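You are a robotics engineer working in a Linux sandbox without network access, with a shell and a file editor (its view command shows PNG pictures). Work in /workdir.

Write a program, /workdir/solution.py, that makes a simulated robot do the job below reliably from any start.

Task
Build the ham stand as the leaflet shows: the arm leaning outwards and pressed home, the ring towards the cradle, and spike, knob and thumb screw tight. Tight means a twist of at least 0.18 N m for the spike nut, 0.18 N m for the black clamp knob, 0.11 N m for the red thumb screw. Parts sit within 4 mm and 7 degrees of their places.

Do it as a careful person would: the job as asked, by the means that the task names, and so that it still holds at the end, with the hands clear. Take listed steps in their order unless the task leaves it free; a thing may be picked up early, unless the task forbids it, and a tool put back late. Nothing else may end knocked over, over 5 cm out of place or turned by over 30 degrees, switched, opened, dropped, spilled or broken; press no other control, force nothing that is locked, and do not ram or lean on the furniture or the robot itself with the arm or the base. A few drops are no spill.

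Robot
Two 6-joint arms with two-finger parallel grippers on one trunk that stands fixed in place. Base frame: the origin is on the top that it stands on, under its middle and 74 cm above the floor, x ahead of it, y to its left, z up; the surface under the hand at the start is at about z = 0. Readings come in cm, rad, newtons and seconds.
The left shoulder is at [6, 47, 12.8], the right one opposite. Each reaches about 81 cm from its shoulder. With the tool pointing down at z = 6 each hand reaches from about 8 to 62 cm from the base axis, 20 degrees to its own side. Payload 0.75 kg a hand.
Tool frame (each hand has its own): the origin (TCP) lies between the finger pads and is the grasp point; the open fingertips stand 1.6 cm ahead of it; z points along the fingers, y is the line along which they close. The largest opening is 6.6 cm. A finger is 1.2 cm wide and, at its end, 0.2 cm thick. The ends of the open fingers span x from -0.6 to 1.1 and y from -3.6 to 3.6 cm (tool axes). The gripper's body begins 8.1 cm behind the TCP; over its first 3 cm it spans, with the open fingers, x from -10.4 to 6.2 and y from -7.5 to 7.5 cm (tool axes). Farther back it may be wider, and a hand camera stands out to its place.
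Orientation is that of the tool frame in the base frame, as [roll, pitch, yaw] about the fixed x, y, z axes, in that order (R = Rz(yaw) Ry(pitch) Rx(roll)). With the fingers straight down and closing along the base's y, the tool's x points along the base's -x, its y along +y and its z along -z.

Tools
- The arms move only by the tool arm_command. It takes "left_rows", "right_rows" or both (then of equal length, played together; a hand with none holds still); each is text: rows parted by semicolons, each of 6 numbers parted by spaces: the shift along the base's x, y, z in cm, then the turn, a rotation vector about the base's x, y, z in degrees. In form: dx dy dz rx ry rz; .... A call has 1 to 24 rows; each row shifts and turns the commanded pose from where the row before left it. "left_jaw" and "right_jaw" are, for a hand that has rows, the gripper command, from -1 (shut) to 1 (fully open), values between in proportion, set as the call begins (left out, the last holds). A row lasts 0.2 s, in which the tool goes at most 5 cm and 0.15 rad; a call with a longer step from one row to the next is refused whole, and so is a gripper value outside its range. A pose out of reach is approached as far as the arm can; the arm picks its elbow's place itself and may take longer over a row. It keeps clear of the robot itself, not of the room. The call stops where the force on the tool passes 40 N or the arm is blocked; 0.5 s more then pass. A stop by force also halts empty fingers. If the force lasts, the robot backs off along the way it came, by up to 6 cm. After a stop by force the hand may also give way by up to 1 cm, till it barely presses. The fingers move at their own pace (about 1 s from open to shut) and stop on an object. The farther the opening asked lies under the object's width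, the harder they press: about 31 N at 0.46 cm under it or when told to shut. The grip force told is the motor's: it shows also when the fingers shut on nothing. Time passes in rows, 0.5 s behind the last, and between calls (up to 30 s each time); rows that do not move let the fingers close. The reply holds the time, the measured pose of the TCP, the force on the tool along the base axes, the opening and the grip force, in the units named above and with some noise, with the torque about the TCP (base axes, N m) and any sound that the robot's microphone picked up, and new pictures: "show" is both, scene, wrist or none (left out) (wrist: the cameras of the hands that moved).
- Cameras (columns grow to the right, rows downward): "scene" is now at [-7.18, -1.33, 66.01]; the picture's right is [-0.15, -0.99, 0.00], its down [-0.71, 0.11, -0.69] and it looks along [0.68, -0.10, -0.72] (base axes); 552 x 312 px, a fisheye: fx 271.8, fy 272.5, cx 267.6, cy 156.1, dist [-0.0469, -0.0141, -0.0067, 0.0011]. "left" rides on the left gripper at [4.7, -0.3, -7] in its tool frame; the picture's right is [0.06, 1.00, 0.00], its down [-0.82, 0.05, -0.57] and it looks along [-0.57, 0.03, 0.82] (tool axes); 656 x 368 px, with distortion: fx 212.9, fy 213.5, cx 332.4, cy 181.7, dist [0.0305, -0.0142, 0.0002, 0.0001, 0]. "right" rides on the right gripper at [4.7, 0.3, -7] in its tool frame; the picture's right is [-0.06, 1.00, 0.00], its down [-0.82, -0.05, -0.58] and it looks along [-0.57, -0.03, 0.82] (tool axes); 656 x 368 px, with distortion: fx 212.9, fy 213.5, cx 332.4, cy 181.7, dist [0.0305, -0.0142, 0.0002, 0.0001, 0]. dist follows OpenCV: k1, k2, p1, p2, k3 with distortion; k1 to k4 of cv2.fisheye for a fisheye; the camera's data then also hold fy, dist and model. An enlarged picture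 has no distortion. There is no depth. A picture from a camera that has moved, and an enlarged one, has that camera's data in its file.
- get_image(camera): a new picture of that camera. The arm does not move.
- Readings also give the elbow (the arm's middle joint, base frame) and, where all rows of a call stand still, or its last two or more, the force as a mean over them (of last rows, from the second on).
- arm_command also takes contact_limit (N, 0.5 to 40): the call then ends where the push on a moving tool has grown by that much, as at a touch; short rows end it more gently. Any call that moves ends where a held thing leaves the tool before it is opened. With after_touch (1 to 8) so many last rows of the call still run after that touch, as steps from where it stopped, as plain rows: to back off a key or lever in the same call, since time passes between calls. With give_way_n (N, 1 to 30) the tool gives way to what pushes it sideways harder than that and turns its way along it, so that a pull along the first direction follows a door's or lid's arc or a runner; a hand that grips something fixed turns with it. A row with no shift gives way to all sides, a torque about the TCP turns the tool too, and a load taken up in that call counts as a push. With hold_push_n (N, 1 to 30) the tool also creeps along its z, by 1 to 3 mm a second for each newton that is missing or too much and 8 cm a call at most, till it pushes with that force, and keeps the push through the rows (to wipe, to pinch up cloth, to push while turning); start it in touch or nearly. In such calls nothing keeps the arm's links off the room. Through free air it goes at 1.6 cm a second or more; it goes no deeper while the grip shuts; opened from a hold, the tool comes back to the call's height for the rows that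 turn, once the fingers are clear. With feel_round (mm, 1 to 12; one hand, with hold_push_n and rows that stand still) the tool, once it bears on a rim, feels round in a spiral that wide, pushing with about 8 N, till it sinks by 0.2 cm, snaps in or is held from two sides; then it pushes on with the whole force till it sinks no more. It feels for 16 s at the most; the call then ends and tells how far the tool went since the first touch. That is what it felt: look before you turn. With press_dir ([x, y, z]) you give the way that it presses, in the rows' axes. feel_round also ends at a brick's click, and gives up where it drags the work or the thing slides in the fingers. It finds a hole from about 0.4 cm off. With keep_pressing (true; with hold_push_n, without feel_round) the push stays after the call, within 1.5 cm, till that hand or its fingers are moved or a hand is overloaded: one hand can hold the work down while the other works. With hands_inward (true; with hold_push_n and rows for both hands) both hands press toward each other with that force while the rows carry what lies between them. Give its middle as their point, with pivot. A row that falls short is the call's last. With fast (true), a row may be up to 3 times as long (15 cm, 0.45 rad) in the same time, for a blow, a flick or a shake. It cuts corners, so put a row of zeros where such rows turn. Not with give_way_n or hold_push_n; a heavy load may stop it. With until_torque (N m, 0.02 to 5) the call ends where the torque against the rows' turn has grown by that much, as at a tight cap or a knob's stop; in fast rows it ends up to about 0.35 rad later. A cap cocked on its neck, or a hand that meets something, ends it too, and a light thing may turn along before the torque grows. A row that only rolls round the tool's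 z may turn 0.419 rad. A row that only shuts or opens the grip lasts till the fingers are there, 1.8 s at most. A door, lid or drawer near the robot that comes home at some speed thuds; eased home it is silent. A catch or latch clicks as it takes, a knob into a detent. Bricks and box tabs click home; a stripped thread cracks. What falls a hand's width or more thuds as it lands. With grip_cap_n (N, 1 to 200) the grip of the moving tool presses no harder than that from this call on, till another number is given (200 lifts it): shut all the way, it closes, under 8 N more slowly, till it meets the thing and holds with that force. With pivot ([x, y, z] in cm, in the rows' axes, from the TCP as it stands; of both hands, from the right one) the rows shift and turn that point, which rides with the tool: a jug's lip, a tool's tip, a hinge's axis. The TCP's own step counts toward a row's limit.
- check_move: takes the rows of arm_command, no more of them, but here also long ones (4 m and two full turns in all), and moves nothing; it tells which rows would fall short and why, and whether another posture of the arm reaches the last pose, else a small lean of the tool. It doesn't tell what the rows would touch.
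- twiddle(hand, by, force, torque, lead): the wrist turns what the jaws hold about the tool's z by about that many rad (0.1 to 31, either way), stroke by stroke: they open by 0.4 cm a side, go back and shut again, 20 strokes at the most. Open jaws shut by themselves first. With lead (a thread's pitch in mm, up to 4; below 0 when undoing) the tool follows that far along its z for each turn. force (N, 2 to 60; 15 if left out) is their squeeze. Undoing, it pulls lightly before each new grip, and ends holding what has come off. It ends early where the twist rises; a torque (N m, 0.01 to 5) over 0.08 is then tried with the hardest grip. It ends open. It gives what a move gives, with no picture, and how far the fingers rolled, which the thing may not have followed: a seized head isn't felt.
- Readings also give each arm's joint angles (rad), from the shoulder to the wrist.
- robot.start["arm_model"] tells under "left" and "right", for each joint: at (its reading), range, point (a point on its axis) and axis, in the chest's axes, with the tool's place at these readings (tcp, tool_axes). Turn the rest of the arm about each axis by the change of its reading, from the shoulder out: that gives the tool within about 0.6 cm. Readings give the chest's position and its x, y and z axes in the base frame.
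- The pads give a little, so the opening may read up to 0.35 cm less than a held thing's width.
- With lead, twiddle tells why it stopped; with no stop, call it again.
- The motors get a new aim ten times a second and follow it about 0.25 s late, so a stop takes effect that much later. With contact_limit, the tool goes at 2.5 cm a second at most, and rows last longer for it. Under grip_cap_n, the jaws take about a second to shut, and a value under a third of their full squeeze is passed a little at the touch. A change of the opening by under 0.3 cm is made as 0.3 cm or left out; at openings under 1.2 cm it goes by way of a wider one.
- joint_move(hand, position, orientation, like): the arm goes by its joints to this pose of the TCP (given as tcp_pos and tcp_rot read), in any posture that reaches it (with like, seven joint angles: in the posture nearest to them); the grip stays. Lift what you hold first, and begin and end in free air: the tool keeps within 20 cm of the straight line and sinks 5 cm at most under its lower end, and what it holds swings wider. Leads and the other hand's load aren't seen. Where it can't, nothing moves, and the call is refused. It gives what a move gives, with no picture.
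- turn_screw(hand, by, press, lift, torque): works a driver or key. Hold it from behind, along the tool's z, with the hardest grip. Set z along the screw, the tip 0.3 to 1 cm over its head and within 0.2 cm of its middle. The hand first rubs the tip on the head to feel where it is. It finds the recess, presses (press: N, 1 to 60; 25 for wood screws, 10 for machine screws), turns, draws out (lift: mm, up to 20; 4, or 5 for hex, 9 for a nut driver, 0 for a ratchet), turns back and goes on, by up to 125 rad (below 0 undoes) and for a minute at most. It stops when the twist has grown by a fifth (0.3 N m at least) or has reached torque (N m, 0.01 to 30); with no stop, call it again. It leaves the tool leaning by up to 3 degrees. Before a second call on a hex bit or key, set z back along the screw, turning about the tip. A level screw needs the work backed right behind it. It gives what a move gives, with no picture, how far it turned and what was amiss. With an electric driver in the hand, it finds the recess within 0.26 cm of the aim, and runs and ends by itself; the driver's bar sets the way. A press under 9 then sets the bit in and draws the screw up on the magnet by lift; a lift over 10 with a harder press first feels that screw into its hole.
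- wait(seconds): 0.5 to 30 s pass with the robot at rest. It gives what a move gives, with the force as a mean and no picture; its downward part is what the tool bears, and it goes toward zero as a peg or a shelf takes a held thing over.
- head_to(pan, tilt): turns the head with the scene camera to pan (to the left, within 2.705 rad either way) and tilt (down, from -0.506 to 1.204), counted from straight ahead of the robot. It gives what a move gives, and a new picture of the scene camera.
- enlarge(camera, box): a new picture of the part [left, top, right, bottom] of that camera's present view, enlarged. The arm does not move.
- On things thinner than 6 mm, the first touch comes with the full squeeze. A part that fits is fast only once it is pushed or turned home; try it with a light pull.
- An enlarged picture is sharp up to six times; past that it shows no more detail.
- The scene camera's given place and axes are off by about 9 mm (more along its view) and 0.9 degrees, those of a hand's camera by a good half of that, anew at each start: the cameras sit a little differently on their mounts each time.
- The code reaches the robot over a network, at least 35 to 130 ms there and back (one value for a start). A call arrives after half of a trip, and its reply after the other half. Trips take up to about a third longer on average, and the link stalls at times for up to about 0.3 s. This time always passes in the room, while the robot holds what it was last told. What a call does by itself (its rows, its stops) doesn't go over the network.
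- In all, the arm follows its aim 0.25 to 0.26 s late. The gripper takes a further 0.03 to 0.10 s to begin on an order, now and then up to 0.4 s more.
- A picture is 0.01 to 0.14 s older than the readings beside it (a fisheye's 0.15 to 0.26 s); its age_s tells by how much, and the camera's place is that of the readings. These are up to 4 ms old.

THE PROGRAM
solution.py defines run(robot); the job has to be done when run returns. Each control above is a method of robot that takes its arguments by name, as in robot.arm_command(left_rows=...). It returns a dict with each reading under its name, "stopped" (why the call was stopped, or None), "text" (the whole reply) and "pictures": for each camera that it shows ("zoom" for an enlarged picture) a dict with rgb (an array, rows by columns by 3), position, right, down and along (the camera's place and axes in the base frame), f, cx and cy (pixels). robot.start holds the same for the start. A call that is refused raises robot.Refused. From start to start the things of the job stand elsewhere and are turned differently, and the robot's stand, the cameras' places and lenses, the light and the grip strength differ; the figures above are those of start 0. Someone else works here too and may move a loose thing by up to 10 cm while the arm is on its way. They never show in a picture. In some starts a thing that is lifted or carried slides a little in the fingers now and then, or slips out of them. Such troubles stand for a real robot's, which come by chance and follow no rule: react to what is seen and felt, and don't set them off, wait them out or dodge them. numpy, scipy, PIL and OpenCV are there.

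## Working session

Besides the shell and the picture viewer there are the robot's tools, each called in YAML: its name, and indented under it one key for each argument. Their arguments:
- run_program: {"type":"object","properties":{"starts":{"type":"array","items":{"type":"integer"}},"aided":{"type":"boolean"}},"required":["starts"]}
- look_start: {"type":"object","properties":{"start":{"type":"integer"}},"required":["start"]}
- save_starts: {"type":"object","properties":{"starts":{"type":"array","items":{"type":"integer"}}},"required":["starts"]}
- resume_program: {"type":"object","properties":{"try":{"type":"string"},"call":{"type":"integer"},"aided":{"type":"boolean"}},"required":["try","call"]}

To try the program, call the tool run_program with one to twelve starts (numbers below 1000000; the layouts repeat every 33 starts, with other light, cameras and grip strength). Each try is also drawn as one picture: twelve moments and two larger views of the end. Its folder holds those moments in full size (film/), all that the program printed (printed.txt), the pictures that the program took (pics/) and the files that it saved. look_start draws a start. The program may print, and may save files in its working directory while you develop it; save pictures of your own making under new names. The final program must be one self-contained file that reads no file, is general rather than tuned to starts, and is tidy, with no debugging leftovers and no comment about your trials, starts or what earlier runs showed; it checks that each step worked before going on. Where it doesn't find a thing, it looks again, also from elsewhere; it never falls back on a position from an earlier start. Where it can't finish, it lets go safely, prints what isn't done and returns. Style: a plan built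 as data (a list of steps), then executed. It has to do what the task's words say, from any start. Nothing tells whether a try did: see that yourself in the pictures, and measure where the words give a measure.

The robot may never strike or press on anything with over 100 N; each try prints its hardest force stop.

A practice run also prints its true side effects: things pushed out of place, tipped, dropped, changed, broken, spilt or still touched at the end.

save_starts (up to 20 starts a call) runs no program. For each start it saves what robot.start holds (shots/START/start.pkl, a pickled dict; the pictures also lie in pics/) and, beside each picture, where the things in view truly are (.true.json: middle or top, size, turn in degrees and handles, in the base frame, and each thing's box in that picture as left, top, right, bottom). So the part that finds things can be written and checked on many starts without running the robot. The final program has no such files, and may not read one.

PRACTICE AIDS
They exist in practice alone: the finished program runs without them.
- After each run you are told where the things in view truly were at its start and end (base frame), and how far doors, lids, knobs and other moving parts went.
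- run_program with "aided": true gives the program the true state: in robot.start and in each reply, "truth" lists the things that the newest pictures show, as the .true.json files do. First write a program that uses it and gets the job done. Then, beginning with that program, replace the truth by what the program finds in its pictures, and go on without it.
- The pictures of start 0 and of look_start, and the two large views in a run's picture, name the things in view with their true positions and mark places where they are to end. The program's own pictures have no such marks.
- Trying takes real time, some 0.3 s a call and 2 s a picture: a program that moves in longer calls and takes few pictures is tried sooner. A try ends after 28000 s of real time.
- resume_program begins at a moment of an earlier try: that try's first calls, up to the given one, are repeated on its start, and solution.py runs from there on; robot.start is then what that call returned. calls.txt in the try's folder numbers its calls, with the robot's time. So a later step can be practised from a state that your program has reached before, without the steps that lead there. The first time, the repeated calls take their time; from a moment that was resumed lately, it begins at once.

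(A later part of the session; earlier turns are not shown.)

View /workdir/tmp/b.png

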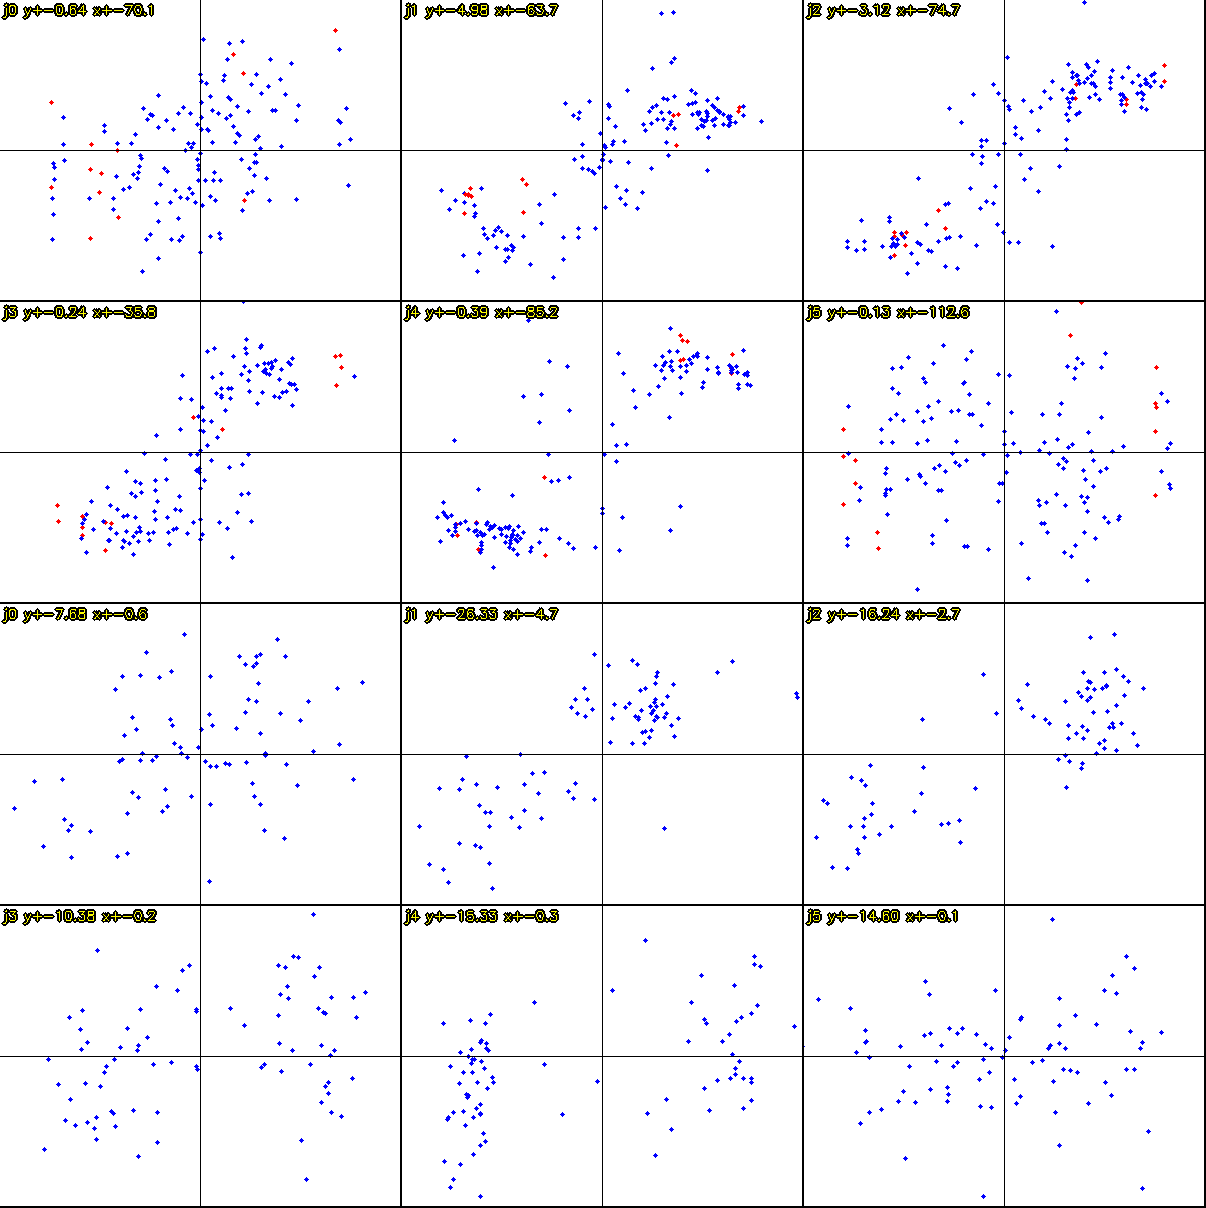

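```bash
cd /workdir && wc -l src/*.py dev/*.py && cat src/10_geometry.py src/20_mesh.py
```

```text
    76 src/10_geometry.py
   111 src/20_mesh.py
   157 src/30_view.py
    65 src/40_belief.py
    94 src/45_kinematics.py
   193 src/50_parts.py
   167 src/55_world.py
   127 src/60_hand.py
    98 src/65_eyes.py
   166 src/75_planner.py
   148 src/80_skills.py
    44 dev/anchor.py
    19 dev/cal1.py
    25 dev/cal2.py
    62 dev/dbg.py
    13 dev/e1.py
    20 dev/e2.py
    29 dev/e3.py
    32 dev/e4.py
    31 dev/e5.py
    29 dev/e6.py
    21 dev/e7.py
    16 dev/e8.py
    36 dev/e9.py
    46 dev/fingerfit.py
    29 dev/fric.py
    17 dev/lay.py
    84 dev/lib0.py
    10 dev/m1.py
     4 dev/m2.py
     4 dev/m3.py
    10 dev/m4.py
    11 dev/mont.py
    24 dev/plantest.py
    35 dev/refit.py
    91 dev/shapefit.py
    11 dev/tab.py
    35 dev/tools.py
    19 dev/top.py
    38 dev/x0.py
    12 dev/x1.py
  2259 total
from dataclasses import dataclass, field
from itertools import product

import cv2
import numpy as np
from scipy.spatial.transform import Rotation

# ---------------------------------------------------------------- geometry
# Lengths are in cm and angles in rad. A pose is a 4 x 4 matrix.

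X, Y, Z = np.eye(3)
DEG = np.pi / 180


def unit(v):
    return v / np.maximum(np.linalg.norm(v, axis=-1, keepdims=True), 1e-12)


def wrap(angle, period=2 * np.pi):
    return (angle + period / 2) % period - period / 2


def rot(vector):
    return cv2.Rodrigues(np.array(vector, float))[0]


def rotvec(matrix):
    return Rotation.from_matrix(matrix[:3, :3]).as_rotvec()


def pose(position=(0, 0, 0), rotation=None):
    result = np.eye(4)
    result[:3, 3] = position
    if rotation is not None:
        result[:3, :3] = rotation
    return result


def shift(x=0.0, y=0.0, z=0.0):
    return pose((x, y, z))


def turn(vector):
    return pose(rotation=rot(vector))


def inv(p):
    return pose(-p[:3, :3].T @ p[:3, 3], p[:3, :3].T)


def apply(p, points):
    return np.asarray(points, float) @ p[:3, :3].T + p[:3, 3]


def nudge(p, twist):
    """The pose shifted by twist[:3] and turned about its own origin by twist[3:]."""
    return pose(p[:3, 3] + twist[:3], rot(twist[3:]) @ p[:3, :3])


def gap(a, b):
    """The twist that takes pose b to pose a."""
    return np.r_[a[:3, 3] - b[:3, 3], rotvec(a[:3, :3] @ b[:3, :3].T)]


def heading(v):
    return np.arctan2(v[1], v[0])


def angle_between(a, b):
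    return np.arccos(np.clip(unit(a) @ unit(b), -1, 1))


def swing(a, b):
    """The shortest rotation that takes direction a to direction b."""
    return rot(unit(np.cross(a, b)) * angle_between(a, b))


# ---------------------------------------------------------------- shapes

class Shape:
    """Triangles, and the edges between them with the normals of both faces."""

    def __init__(self, triangles, edges, normals):
        self.triangles, self.edges, self.normals = triangles, edges, normals
        self.sharp = np.sum(normals[:, 0] * normals[:, 1], axis=1) < np.cos(35 * DEG)
        self.points = edges[:, 0]
        self.centre = (self.points.min(0) + self.points.max(0)) / 2
        self.radius = np.linalg.norm(self.points - self.centre, axis=1).max()

    def moved(self, p):
        return Shape(apply(p, self.triangles), apply(p, self.edges), self.normals @ p[:3, :3].T)

    def __add__(self, other):
        return Shape(np.r_[self.triangles, other.triangles], np.r_[self.edges, other.edges],
                     np.r_[self.normals, other.normals])

    def cloud(self, spacing):
        """Points all over the surface, about this far apart."""
        points = []
        for a, b, c in self.triangles:
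            count = int(max(np.linalg.norm([b - a, c - a, c - b], axis=1)) / spacing * 1.5) + 1
            u, v = np.array([(i, j) for i in range(count + 1) for j in range(count + 1 - i)]).T / count
            points.append(a + np.outer(u, b - a) + np.outer(v, c - a))
        points = np.vstack([self.points] + points)
        return points[np.unique(np.round(points / spacing), axis=0, return_index=True)[1]]

    def hides(self, eye, points, margin=0.06):
        """For each point, whether this shape lies between it and the eye."""
        rays, length = unit(points - eye), np.linalg.norm(points - eye, axis=1)
        near = np.linalg.norm(np.cross(self.centre - eye, rays), axis=1) < self.radius
        a, b, c = (self.triangles - eye).transpose(1, 0, 2)
        normal = np.cross(b - a, c - a)
        depth = np.sum(normal * a, axis=1)
        front = depth < -1e-9
        a, b, c, normal, depth = a[front], b[front], c[front], normal[front], depth[front]
        hit = rays[near] @ normal.T * (length[near, None] - margin) < depth
        for u, v in ((a, b), (b, c), (c, a)):
            hit &= rays[near] @ unit(np.cross(u, v)).T < 1e-6
        near[near] = hit.any(axis=1)
        return near


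def loft(rings, closed=False):
    """A solid through rings of corners that run anticlockwise, from its bottom up its outside."""
    rings = np.array(rings, float)
    if not closed:
        ends = rings[[0, -1]].mean(axis=1, keepdims=True) + 0 * rings[[0, -1]]
        rings = np.r_[ends[:1], rings, ends[1:]]
    a, d = (rings, np.roll(rings, -1, 0)) if closed else (rings[:-1], rings[1:])
    b, c = np.roll(a, -1, 1), np.roll(d, -1, 1)
    normal = unit(np.cross(c - a, d - b))
    edges = np.r_[np.stack([a, b], 2), np.stack([a, d], 2)].reshape(-1, 2, 3)
    normals = np.r_[np.stack([normal, np.roll(normal, 1, 0)], 2),
                    np.stack([normal, np.roll(normal, 1, 1)], 2)].reshape(-1, 2, 3)
    keep = np.linalg.norm(edges[:, 0] - edges[:, 1], axis=1) > 1e-6
    keep &= np.sum(normals[:, 0] * normals[:, 1], axis=1) < 1 - 1e-6
    triangles = np.r_[np.stack([a, b, c], 2), np.stack([a, c, d], 2)].reshape(-1, 3, 3)
    area = np.linalg.norm(np.cross(triangles[:, 1] - triangles[:, 0], triangles[:, 2] - triangles[:, 0]), axis=1)
    return Shape(triangles[area > 1e-9], edges[keep], normals[keep])


def circle(radius, z, sides=36):
    angles = np.arange(sides) * 2 * np.pi / sides
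    return np.c_[radius * np.cos(angles), radius * np.sin(angles), np.full(sides, z)]


def oblong(length, width, z, x=0.0, y=0.0):
    return [(x + i * length / 2, y + j * width / 2, z) for i, j in ((1, 1), (-1, 1), (-1, -1), (1, -1))]


def lathe(profile, sides=36, closed=False):
    return loft([circle(radius, z, sides) for radius, z in profile], closed)


def block(length, width, bottom, top, x=0.0):
    return loft([oblong(length, width, bottom, x), oblong(length, width, top, x)])



def wire(lines):
    """Bare edges, which show from every side."""
    lines = np.array(lines, float)
    return Shape(np.zeros((0, 3, 3)), lines, np.tile([[X, -X]], (len(lines), 1, 1)))


def loop(corners):
    return wire(np.stack([corners, np.roll(corners, -1, 0)], axis=1))


# A box is a pose, three half sizes and the radius of its upright edges. Boxes stand in for obstacles.

def box(length, width, bottom, top, x=0.0, frame=np.eye(4)):
    return frame @ shift(x, 0, (bottom + top) / 2), np.array([length, width, top - bottom]) / 2, 0.0


def drum(radius, bottom, top, x=0.0, frame=np.eye(4)):
    return box(2 * radius, 2 * radius, bottom, top, x, frame)[:2] + (radius,)


def distances(boxes, points):
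    """From each box to each point; below zero inside."""
    places, halves, radii = (np.array(column) for column in zip(*boxes))
    local = np.abs((points - places[:, None, :3, 3]) @ places[:, :3, :3]) - halves[:, None]
    flat = local[..., :2] + radii[:, None, None]
    side = np.linalg.norm(np.maximum(flat, 0), axis=2) + np.minimum(flat.max(axis=2), 0) - radii[:, None]
    return (np.hypot(np.maximum(side, 0), np.maximum(local[..., 2], 0))
            + np.minimum(np.maximum(side, local[..., 2]), 0))
```

```bash
cd /workdir && cat src/30_view.py src/40_belief.py src/45_kinematics.py
```

```text
# ---------------------------------------------------------------- pictures

class View:
    """A picture with its lens. `camera` is the camera's pose (x right, y down, z along)."""

    def __init__(self, picture, camera=None):
        self.rgb = picture['rgb']
        self.height, self.width = self.rgb.shape[:2]
        self.focal = np.array([picture['f'], picture.get('fy', picture['f'])])
        self.middle = np.array([picture['cx'], picture['cy']])
        self.fisheye = picture.get('model') == 'fisheye'
        self.dist = np.array(picture.get('dist', np.zeros(5)), float)
        axes = np.c_[picture['right'], picture['down'], picture['along']]
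        self.told = pose(picture['position'], Rotation.from_matrix(axes).as_matrix())
        self.camera = self.told if camera is None else camera
        self.smooth = cv2.GaussianBlur(self.rgb.astype(np.float32), (0, 0), 0.8)

    @property
    def eye(self):
        return self.camera[:3, 3]

    def project(self, points):
        local = apply(inv(self.camera), points)
        flat = local[..., :2] / np.maximum(local[..., 2:], 0.05)
        r2 = np.sum(flat ** 2, axis=-1, keepdims=True)
        k = self.dist
        if self.fisheye:
            r = np.sqrt(r2) + 1e-12
            t = np.arctan(r)
            flat = flat / r * t * (1 + k[0] * t ** 2 + k[1] * t ** 4 + k[2] * t ** 6 + k[3] * t ** 8)
        elif k.any():
            r2 = np.minimum(r2, 3.6)
            tangential = np.array([k[3], k[2]])
            flat = flat * (1 + k[0] * r2 + k[1] * r2 ** 2 + k[4] * r2 ** 3
                           + 2 * (flat @ tangential)[..., None]) + r2 * tangential
        return flat * self.focal + self.middle

    def inside(self, pixels, margin=0):
        return np.all((pixels >= margin) & (pixels <= np.array([self.width, self.height]) - 1 - margin), axis=-1)

    def sample(self, pixels, image=None):
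        image = self.smooth if image is None else image
        return cv2.remap(image, pixels.astype(np.float32), None, cv2.INTER_LINEAR, borderMode=cv2.BORDER_REPLICATE)

    def outline(self, shape, place, blockers=(), count=350):
        """Points along the shape's visible edges, in its own frame, and the edges' directions."""
        eye = apply(inv(place), self.eye)
        facing = np.sum(shape.normals * unit(eye - shape.edges.mean(axis=1))[:, None], axis=2)
        rim = facing[:, 0] * facing[:, 1] < 0
        edges = shape.edges[rim | shape.sharp & (facing.max(axis=1) > 0)]
        ends = np.clip(self.project(apply(place, edges)), -self.width / 2, 1.5 * self.width)
        run = np.r_[0, np.cumsum(np.linalg.norm(ends[:, 1] - ends[:, 0], axis=1) + 1e-6)]
        marks = np.arange(0.5, run[-1], max(2.0, run[-1] / count))
        index = np.searchsorted(run, marks) - 1
        share = ((marks - run[index]) / np.diff(run)[index])[:, None]
        points = edges[index, 0] * (1 - share) + edges[index, 1] * share
        along = unit(edges[index, 1] - edges[index, 0])
        world = apply(place, points)
        seen = self.inside(self.project(world), 3) & (apply(inv(self.camera), world)[:, 2] > 1)
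        seen[seen] = ~shape.hides(eye, points[seen])
        for blocker in blockers:
            seen[seen] = ~blocker.hides(self.eye, world[seen])
        return points[seen], along[seen]

    def across(self, place, points, along):
        """The pixels of edge points and the normals of the edges there."""
        pixels = self.project(apply(place, points))
        tangent = unit(self.project(apply(place, points + 0.01 * along)) - pixels)
        return pixels, tangent[:, ::-1] * [-1, 1]

    def edges_near(self, pixels, normals, reach):
        """Along each normal: the offsets of the picture's edges, and how clear each is (0 to 1)."""
        steps = np.arange(-reach - 2, reach + 3)
        line = pixels[:, None] + steps[None, :, None] * normals[:, None]
        aside = normals[:, None, ::-1] * [-1.5, 1.5]
        colour = (self.sample(line) + self.sample(line + aside) + self.sample(line - aside)) / 3
        slope = np.linalg.norm(colour[:, 2:] - colour[:, :-2], axis=2)
        before, here, after = slope[:, :-2], slope[:, 1:-1], slope[:, 2:]
        peak = (here > before) & (here >= after) & self.inside(line[:, 2:-2], 1)
        offsets = steps[2:-2] + np.where(peak, (after - before) / np.maximum(2 * (2 * here - before - after), 1e-6), 0)
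        contrast = here / (colour[:, 2:-2].mean(axis=2) + 40)
        return offsets, peak * contrast ** 2 / (contrast ** 2 + 0.12 ** 2)


def spread(position, angle, frame=None):
    """The covariance of a twist, from its deviations along and about the axes of a frame."""
    axes = np.kron(np.eye(2), np.eye(3) if frame is None else frame[:3, :3])
    deviation = np.r_[np.broadcast_to(position, 3), np.broadcast_to(angle, 3)]
    return axes @ np.diag(deviation ** 2) @ axes.T


def fit(shape, prior, covariance, views, start=None, blockers=(), reach=8.0):
    """Pulls the shape's edges onto those in the views.

    Returns the pose, its covariance and the share of the outline that lies on an edge."""
    place = prior if start is None else start
    stiffness = np.linalg.inv(covariance)
    normal_matrix, support = stiffness, 0.0
    for width in np.r_[np.geomspace(reach, 1.0, 7), 1.0, 0.8]:
        outlines = [view.outline(shape, place, blockers) for view in views]
        for _ in range(2):
            normal_matrix, pull = stiffness.copy(), stiffness @ gap(prior, place)
            backed = [np.zeros(1)]
            for view, (points, along) in zip(views, outlines):
                if len(points) < 5:
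                    continue
                pixels, normals = view.across(place, points, along)
                offsets, clear = view.edges_near(pixels, normals, int(2.5 * width) + 1)
                weight = clear * np.exp(-0.5 * (offsets / width) ** 2)
                backed.append((clear * (np.abs(offsets) < 1.5)).max(axis=1))
                weight = weight / (weight.sum(axis=1, keepdims=True) + 0.2)
                world = apply(place, points)
                slope = np.stack([np.sum((view.project(world + 0.01 * axis) - pixels) * normals, axis=1) / 0.01
                                  for axis in (X, Y, Z)], axis=1)
                jacobian = np.c_[slope, np.cross(world - place[:3, 3], slope)]
                trust = 0.25 / width ** 2
                normal_matrix += trust * (jacobian.T * weight.sum(axis=1)) @ jacobian
                pull += trust * jacobian.T @ (weight * offsets).sum(axis=1)
            place = nudge(place, np.linalg.solve(normal_matrix, pull))
            support = np.concatenate(backed).mean()
    return place, np.linalg.inv(normal_matrix), support


def seek(shape, guesses, view, radius, blockers=(), keep=3):
    """Slides each guessed pose across the picture by up to radius; returns the best matches."""
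    distance = np.linalg.norm(apply(guesses[0], shape.centre) - view.eye)
    scale = min(1.0, max(28 / shape.radius, 5.0) * distance / view.focal[0])
    small = cv2.GaussianBlur(cv2.resize(view.smooth, None, fx=scale, fy=scale, interpolation=cv2.INTER_AREA),
                             (0, 0), 0.6)
    dx, dy = (cv2.Sobel(small, cv2.CV_32F, *order) / 4 for order in ((1, 0), (0, 1)))
    slopes = np.array([np.linalg.norm(dx * np.cos(a) + dy * np.sin(a), axis=2) for a in np.arange(8) * np.pi / 8])
    contrast = np.maximum(slopes - 1.5 * np.roll(slopes, 4, 0), 0) / (small.mean(axis=2) + 40)
    maps = np.array([cv2.GaussianBlur(cv2.dilate(m, np.ones((3, 3))), (0, 0), 1.0)
                     for m in contrast ** 2 / (contrast ** 2 + 0.15 ** 2)])
    span = int(radius / distance * view.focal[0] * scale) + 1
    windows = np.lib.stride_tricks.sliding_window_view(
        np.pad(maps, ((0, 0), (span, span), (span, span)), constant_values=0.15), (2 * span + 1,) * 2, (1, 2))
    steps = np.arange(-span, span + 1)
    far = np.hypot(*np.meshgrid(steps, steps)) / span
    found = []
    for guess in guesses:
        points, along = view.outline(shape, guess, blockers, count=260)
        if len(points) < 12:
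            continue
        pixels, normals = view.across(guess, points, along)
        bins = np.round(np.arctan2(normals[:, 1], normals[:, 0]) * 8 / np.pi).astype(int) % 8
        columns, rows = np.clip(np.round((pixels + 0.5) * scale - 0.5), 0, np.array(small.shape[1::-1]) - 1).astype(int).T
        score = windows[bins, rows, columns].mean(axis=0) - 0.05 * far ** 2
        row, column = np.unravel_index(score.argmax(), score.shape)
        middle = points.mean(axis=0)
        ray = apply(inv(view.camera) @ guess, middle)
        moved = ray + np.r_[steps[[column, row]] / scale / view.focal * ray[2], 0]
        moved *= np.linalg.norm(ray) / np.linalg.norm(moved)
        found.append((score.max(), view.camera @ pose(rotation=swing(ray, moved)) @ inv(view.camera) @ guess))
    return [place for _, place in sorted(found, key=lambda item: -item[0])[:keep]]



# ---------------------------------------------------------------- belief

class Belief:
    """Roughly known poses with their joint covariance: a Kalman filter.

    A chain is a list of fixed poses and names of uncertain ones, multiplied from left to right.
    The error of an uncertain pose is a twist in its own frame."""

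    def __init__(self):
        self.poses, self.slots, self.covariance = {}, {}, np.zeros((0, 0))

    def put(self, name, value, covariance, slopes=None):
        """Sets a pose. Its error has this covariance, plus slopes times all errors so far."""
        size = len(self.covariance)
        if name not in self.slots:
            self.slots[name] = slice(size, size + 6)
            self.covariance = np.pad(self.covariance, (0, 6))
        slopes = np.zeros((6, len(self.covariance))) if slopes is None else slopes
        shared, slot = slopes @ self.covariance, self.slots[name]
        self.covariance[slot], self.covariance[:, slot] = shared, shared.T
        self.covariance[slot, slot] = covariance + shared @ slopes.T
        self.poses[name] = value

    def loosen(self, name, covariance):
        slot = self.slots[name]
        self.covariance[slot, slot] += covariance

    def fade(self, name, kept, covariance):
        """Lets a pose drift back towards zero, round which it scatters with this covariance."""
        value = nudge(np.eye(4), kept * gap(self.poses[name], np.eye(4)))
        self.put(name, value, (1 - kept ** 2) * covariance, kept * np.eye(len(self.covariance))[self.slots[name]])

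    def locate(self, chain):
        frame = np.eye(4)
        for link in chain:
            frame = frame @ (self.poses[link] if isinstance(link, str) else link)
        return frame

    def slopes(self, chain, point):
        """How all errors shift and turn a point that rides on the end of the chain."""
        result, frame = np.zeros((6, len(self.covariance))), np.eye(4)
        for link in chain:
            frame = frame @ self.locate([link])
            if isinstance(link, str):
                axes = frame[:3, :3]
                result[:, self.slots[link]] += np.block([[axes, np.cross(axes.T, point - frame[:3, 3]).T],
                                                         [0 * axes, axes]])
        return result

    def relative(self, chain, other):
        """The pose of a chain's end, with the slopes and covariance of its error against another chain."""
        place = self.locate(chain)
        slopes = self.slopes(chain, place[:3, 3]) - self.slopes(other, place[:3, 3])
        return place, slopes, slopes @ self.covariance @ slopes.T

    def absorb(self, slopes, before, change, after):
        """Takes in a measurement that moved a relative pose by change and shrank its covariance."""
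        gain = self.covariance @ slopes.T @ np.linalg.inv(before)
        self.covariance -= gain @ (before - after) @ gain.T
        self.covariance = (self.covariance + self.covariance.T) / 2
        step = gain @ change
        for name, slot in self.slots.items():
            self.poses[name] = self.poses[name] @ nudge(np.eye(4), step[slot])


# ---------------------------------------------------------------- kinematics
# Joints: pan, shoulder, elbow, forearm roll, wrist bend, tool roll. At zero the arm points straight up.

SIDES = {'left': 1, 'right': -1}
JOINT_AXES = (Z, Y, Y, Z, Y, Z)
UPPER_ARM, FOREARM, WRIST = 30.585, 30.0, 20.0
LINKS = (0.0, 0.0, UPPER_ARM, FOREARM, 0.0, WRIST)
LOWEST = np.array([-2.2, -1.45, 0.33, -1.9, 0.3, -2.95])
HIGHEST = np.array([2.2, 1.36, 2.8, 1.9, 2.13, 2.95])
LENS = shift(4.7, 0, -7)


def shoulder(side):
    return np.array([6.0, 47.0 * SIDES[side], 12.8])


def spins(axis, angles):
    """Poses turned about one axis by each of the angles."""
    angles = np.asarray(angles, float)[..., None, None]
    skew = np.pad(np.cross(np.eye(3), axis), (0, 1))
    return np.eye(4) + np.sin(angles) * skew + (1 - np.cos(angles)) * (skew @ skew)


def frames(side, joints):
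    """The frame behind each joint; the last is the tool's. Joints may be stacked."""
    result = [pose(shoulder(side))]
    for index, (link, axis) in enumerate(zip(LINKS, JOINT_AXES)):
        result.append(result[-1] @ shift(z=link) @ spins(axis, joints[..., index]))
    return result[1:]


def joints_for(side, tools):
    """The joints that give a tool pose, elbow up. Poses may be stacked."""
    wrist = tools[..., :3, 3] - WRIST * tools[..., :3, 2] - shoulder(side)
    pan = np.arctan2(wrist[..., 1], wrist[..., 0])
    cosine = (np.sum(wrist ** 2, axis=-1) - UPPER_ARM ** 2 - FOREARM ** 2) / (2 * UPPER_ARM * FOREARM)
    elbow = np.arccos(np.clip(cosine, -1, 1))
    lift = (np.arctan2(np.hypot(wrist[..., 0], wrist[..., 1]), wrist[..., 2])
            - np.arctan2(FOREARM * np.sin(elbow), UPPER_ARM + FOREARM * np.cos(elbow)))
    rest = spins(Y, -lift - elbow) @ spins(Z, -pan) @ tools
    return np.stack([pan, lift, elbow, np.arctan2(rest[..., 1, 2], rest[..., 0, 2]),
                     np.arccos(np.clip(rest[..., 2, 2], -1, 1)),
                     np.arctan2(rest[..., 2, 1], -rest[..., 2, 0])], axis=-1)


def leeway(joints):
    """How far the joints are from the nearest end of their range; below zero they are beyond it."""
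    return np.minimum(joints - LOWEST, HIGHEST - joints).min(axis=-1)


def arm_chain(side, joints):
    """The chain from the table to the true tool, with the errors of foot, joints and wrist."""
    chain = [pose(shoulder(side)), side + ' foot']
    for index, (link, axis) in enumerate(zip(LINKS, JOINT_AXES)):
        chain += [side + ' play'] * (index == 5)
        chain += [shift(z=link) @ spins(axis, joints[..., index]), f'{side} {index}']
    return chain


# The hand in its tool frame. A finger's sections: z, far x, near x, inner y, outer y (from the pad).
WIDEST, TIP, PAD_X = 6.6, 1.6, 0.32
FINGER = ((-8.1, -2.6, 1.4, 0.9, 4.2), (-4.0, -2.25, 2.3, 0.55, 3.3), (TIP, -0.18, 0.83, 0.0, 0.18))
PALM = loft([oblong(9, 8, -24), oblong(16.8, 15, -15, -2.0), oblong(16.8, 15, -11, -2.0), oblong(10.6, 15, -8.1, 0.9)])
CAMERA = block(3.0, 4.4, -8.1, -7.6, 4.9)
FINGER_LINES = np.array([
    [(0.83, 0.0, 1.57), (-0.18, 0.0, 1.57)], [(0.83, 0.0, 1.57), (0.83, 0.18, 1.57)],
    [(-0.18, 0.0, 1.57), (-2.5, 0.647, -4.83)], [(0.83, 0.0, 1.57), (1.708, 0.57, -3.23)],
    [(0.83, 0.176, 1.57), (1.486, 1.961, -2.03)], [(2.243, 1.1, -4.13), (2.307, 2.0, -4.13)]])


def finger_edges(opening):
    lines = FINGER_LINES + Y * opening / 2
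    return wire(np.r_[lines, lines * [1, -1, 1]])


def finger(sign):
    return loft([oblong(near - far, outer - inner, z, (near + far) / 2, sign * (outer + inner) / 2)
                 for z, far, near, inner, outer in FINGER])


FINGERS = {sign: finger(sign) for sign in (1, -1)}
FINGER_CLOUDS = {sign: shape.cloud(0.7) for sign, shape in FINGERS.items()}
PALM_CLOUD = (PALM + CAMERA).cloud(1.8)


def hand_cloud(opening):
    return np.vstack([PALM_CLOUD] + [cloud + Y * sign * opening / 2 for sign, cloud in FINGER_CLOUDS.items()])


def hand_corners(opening):
    return np.unique(np.vstack([PALM.points, CAMERA.points]
                               + [shape.points + Y * sign * opening / 2 for sign, shape in FINGERS.items()]), axis=0)
```

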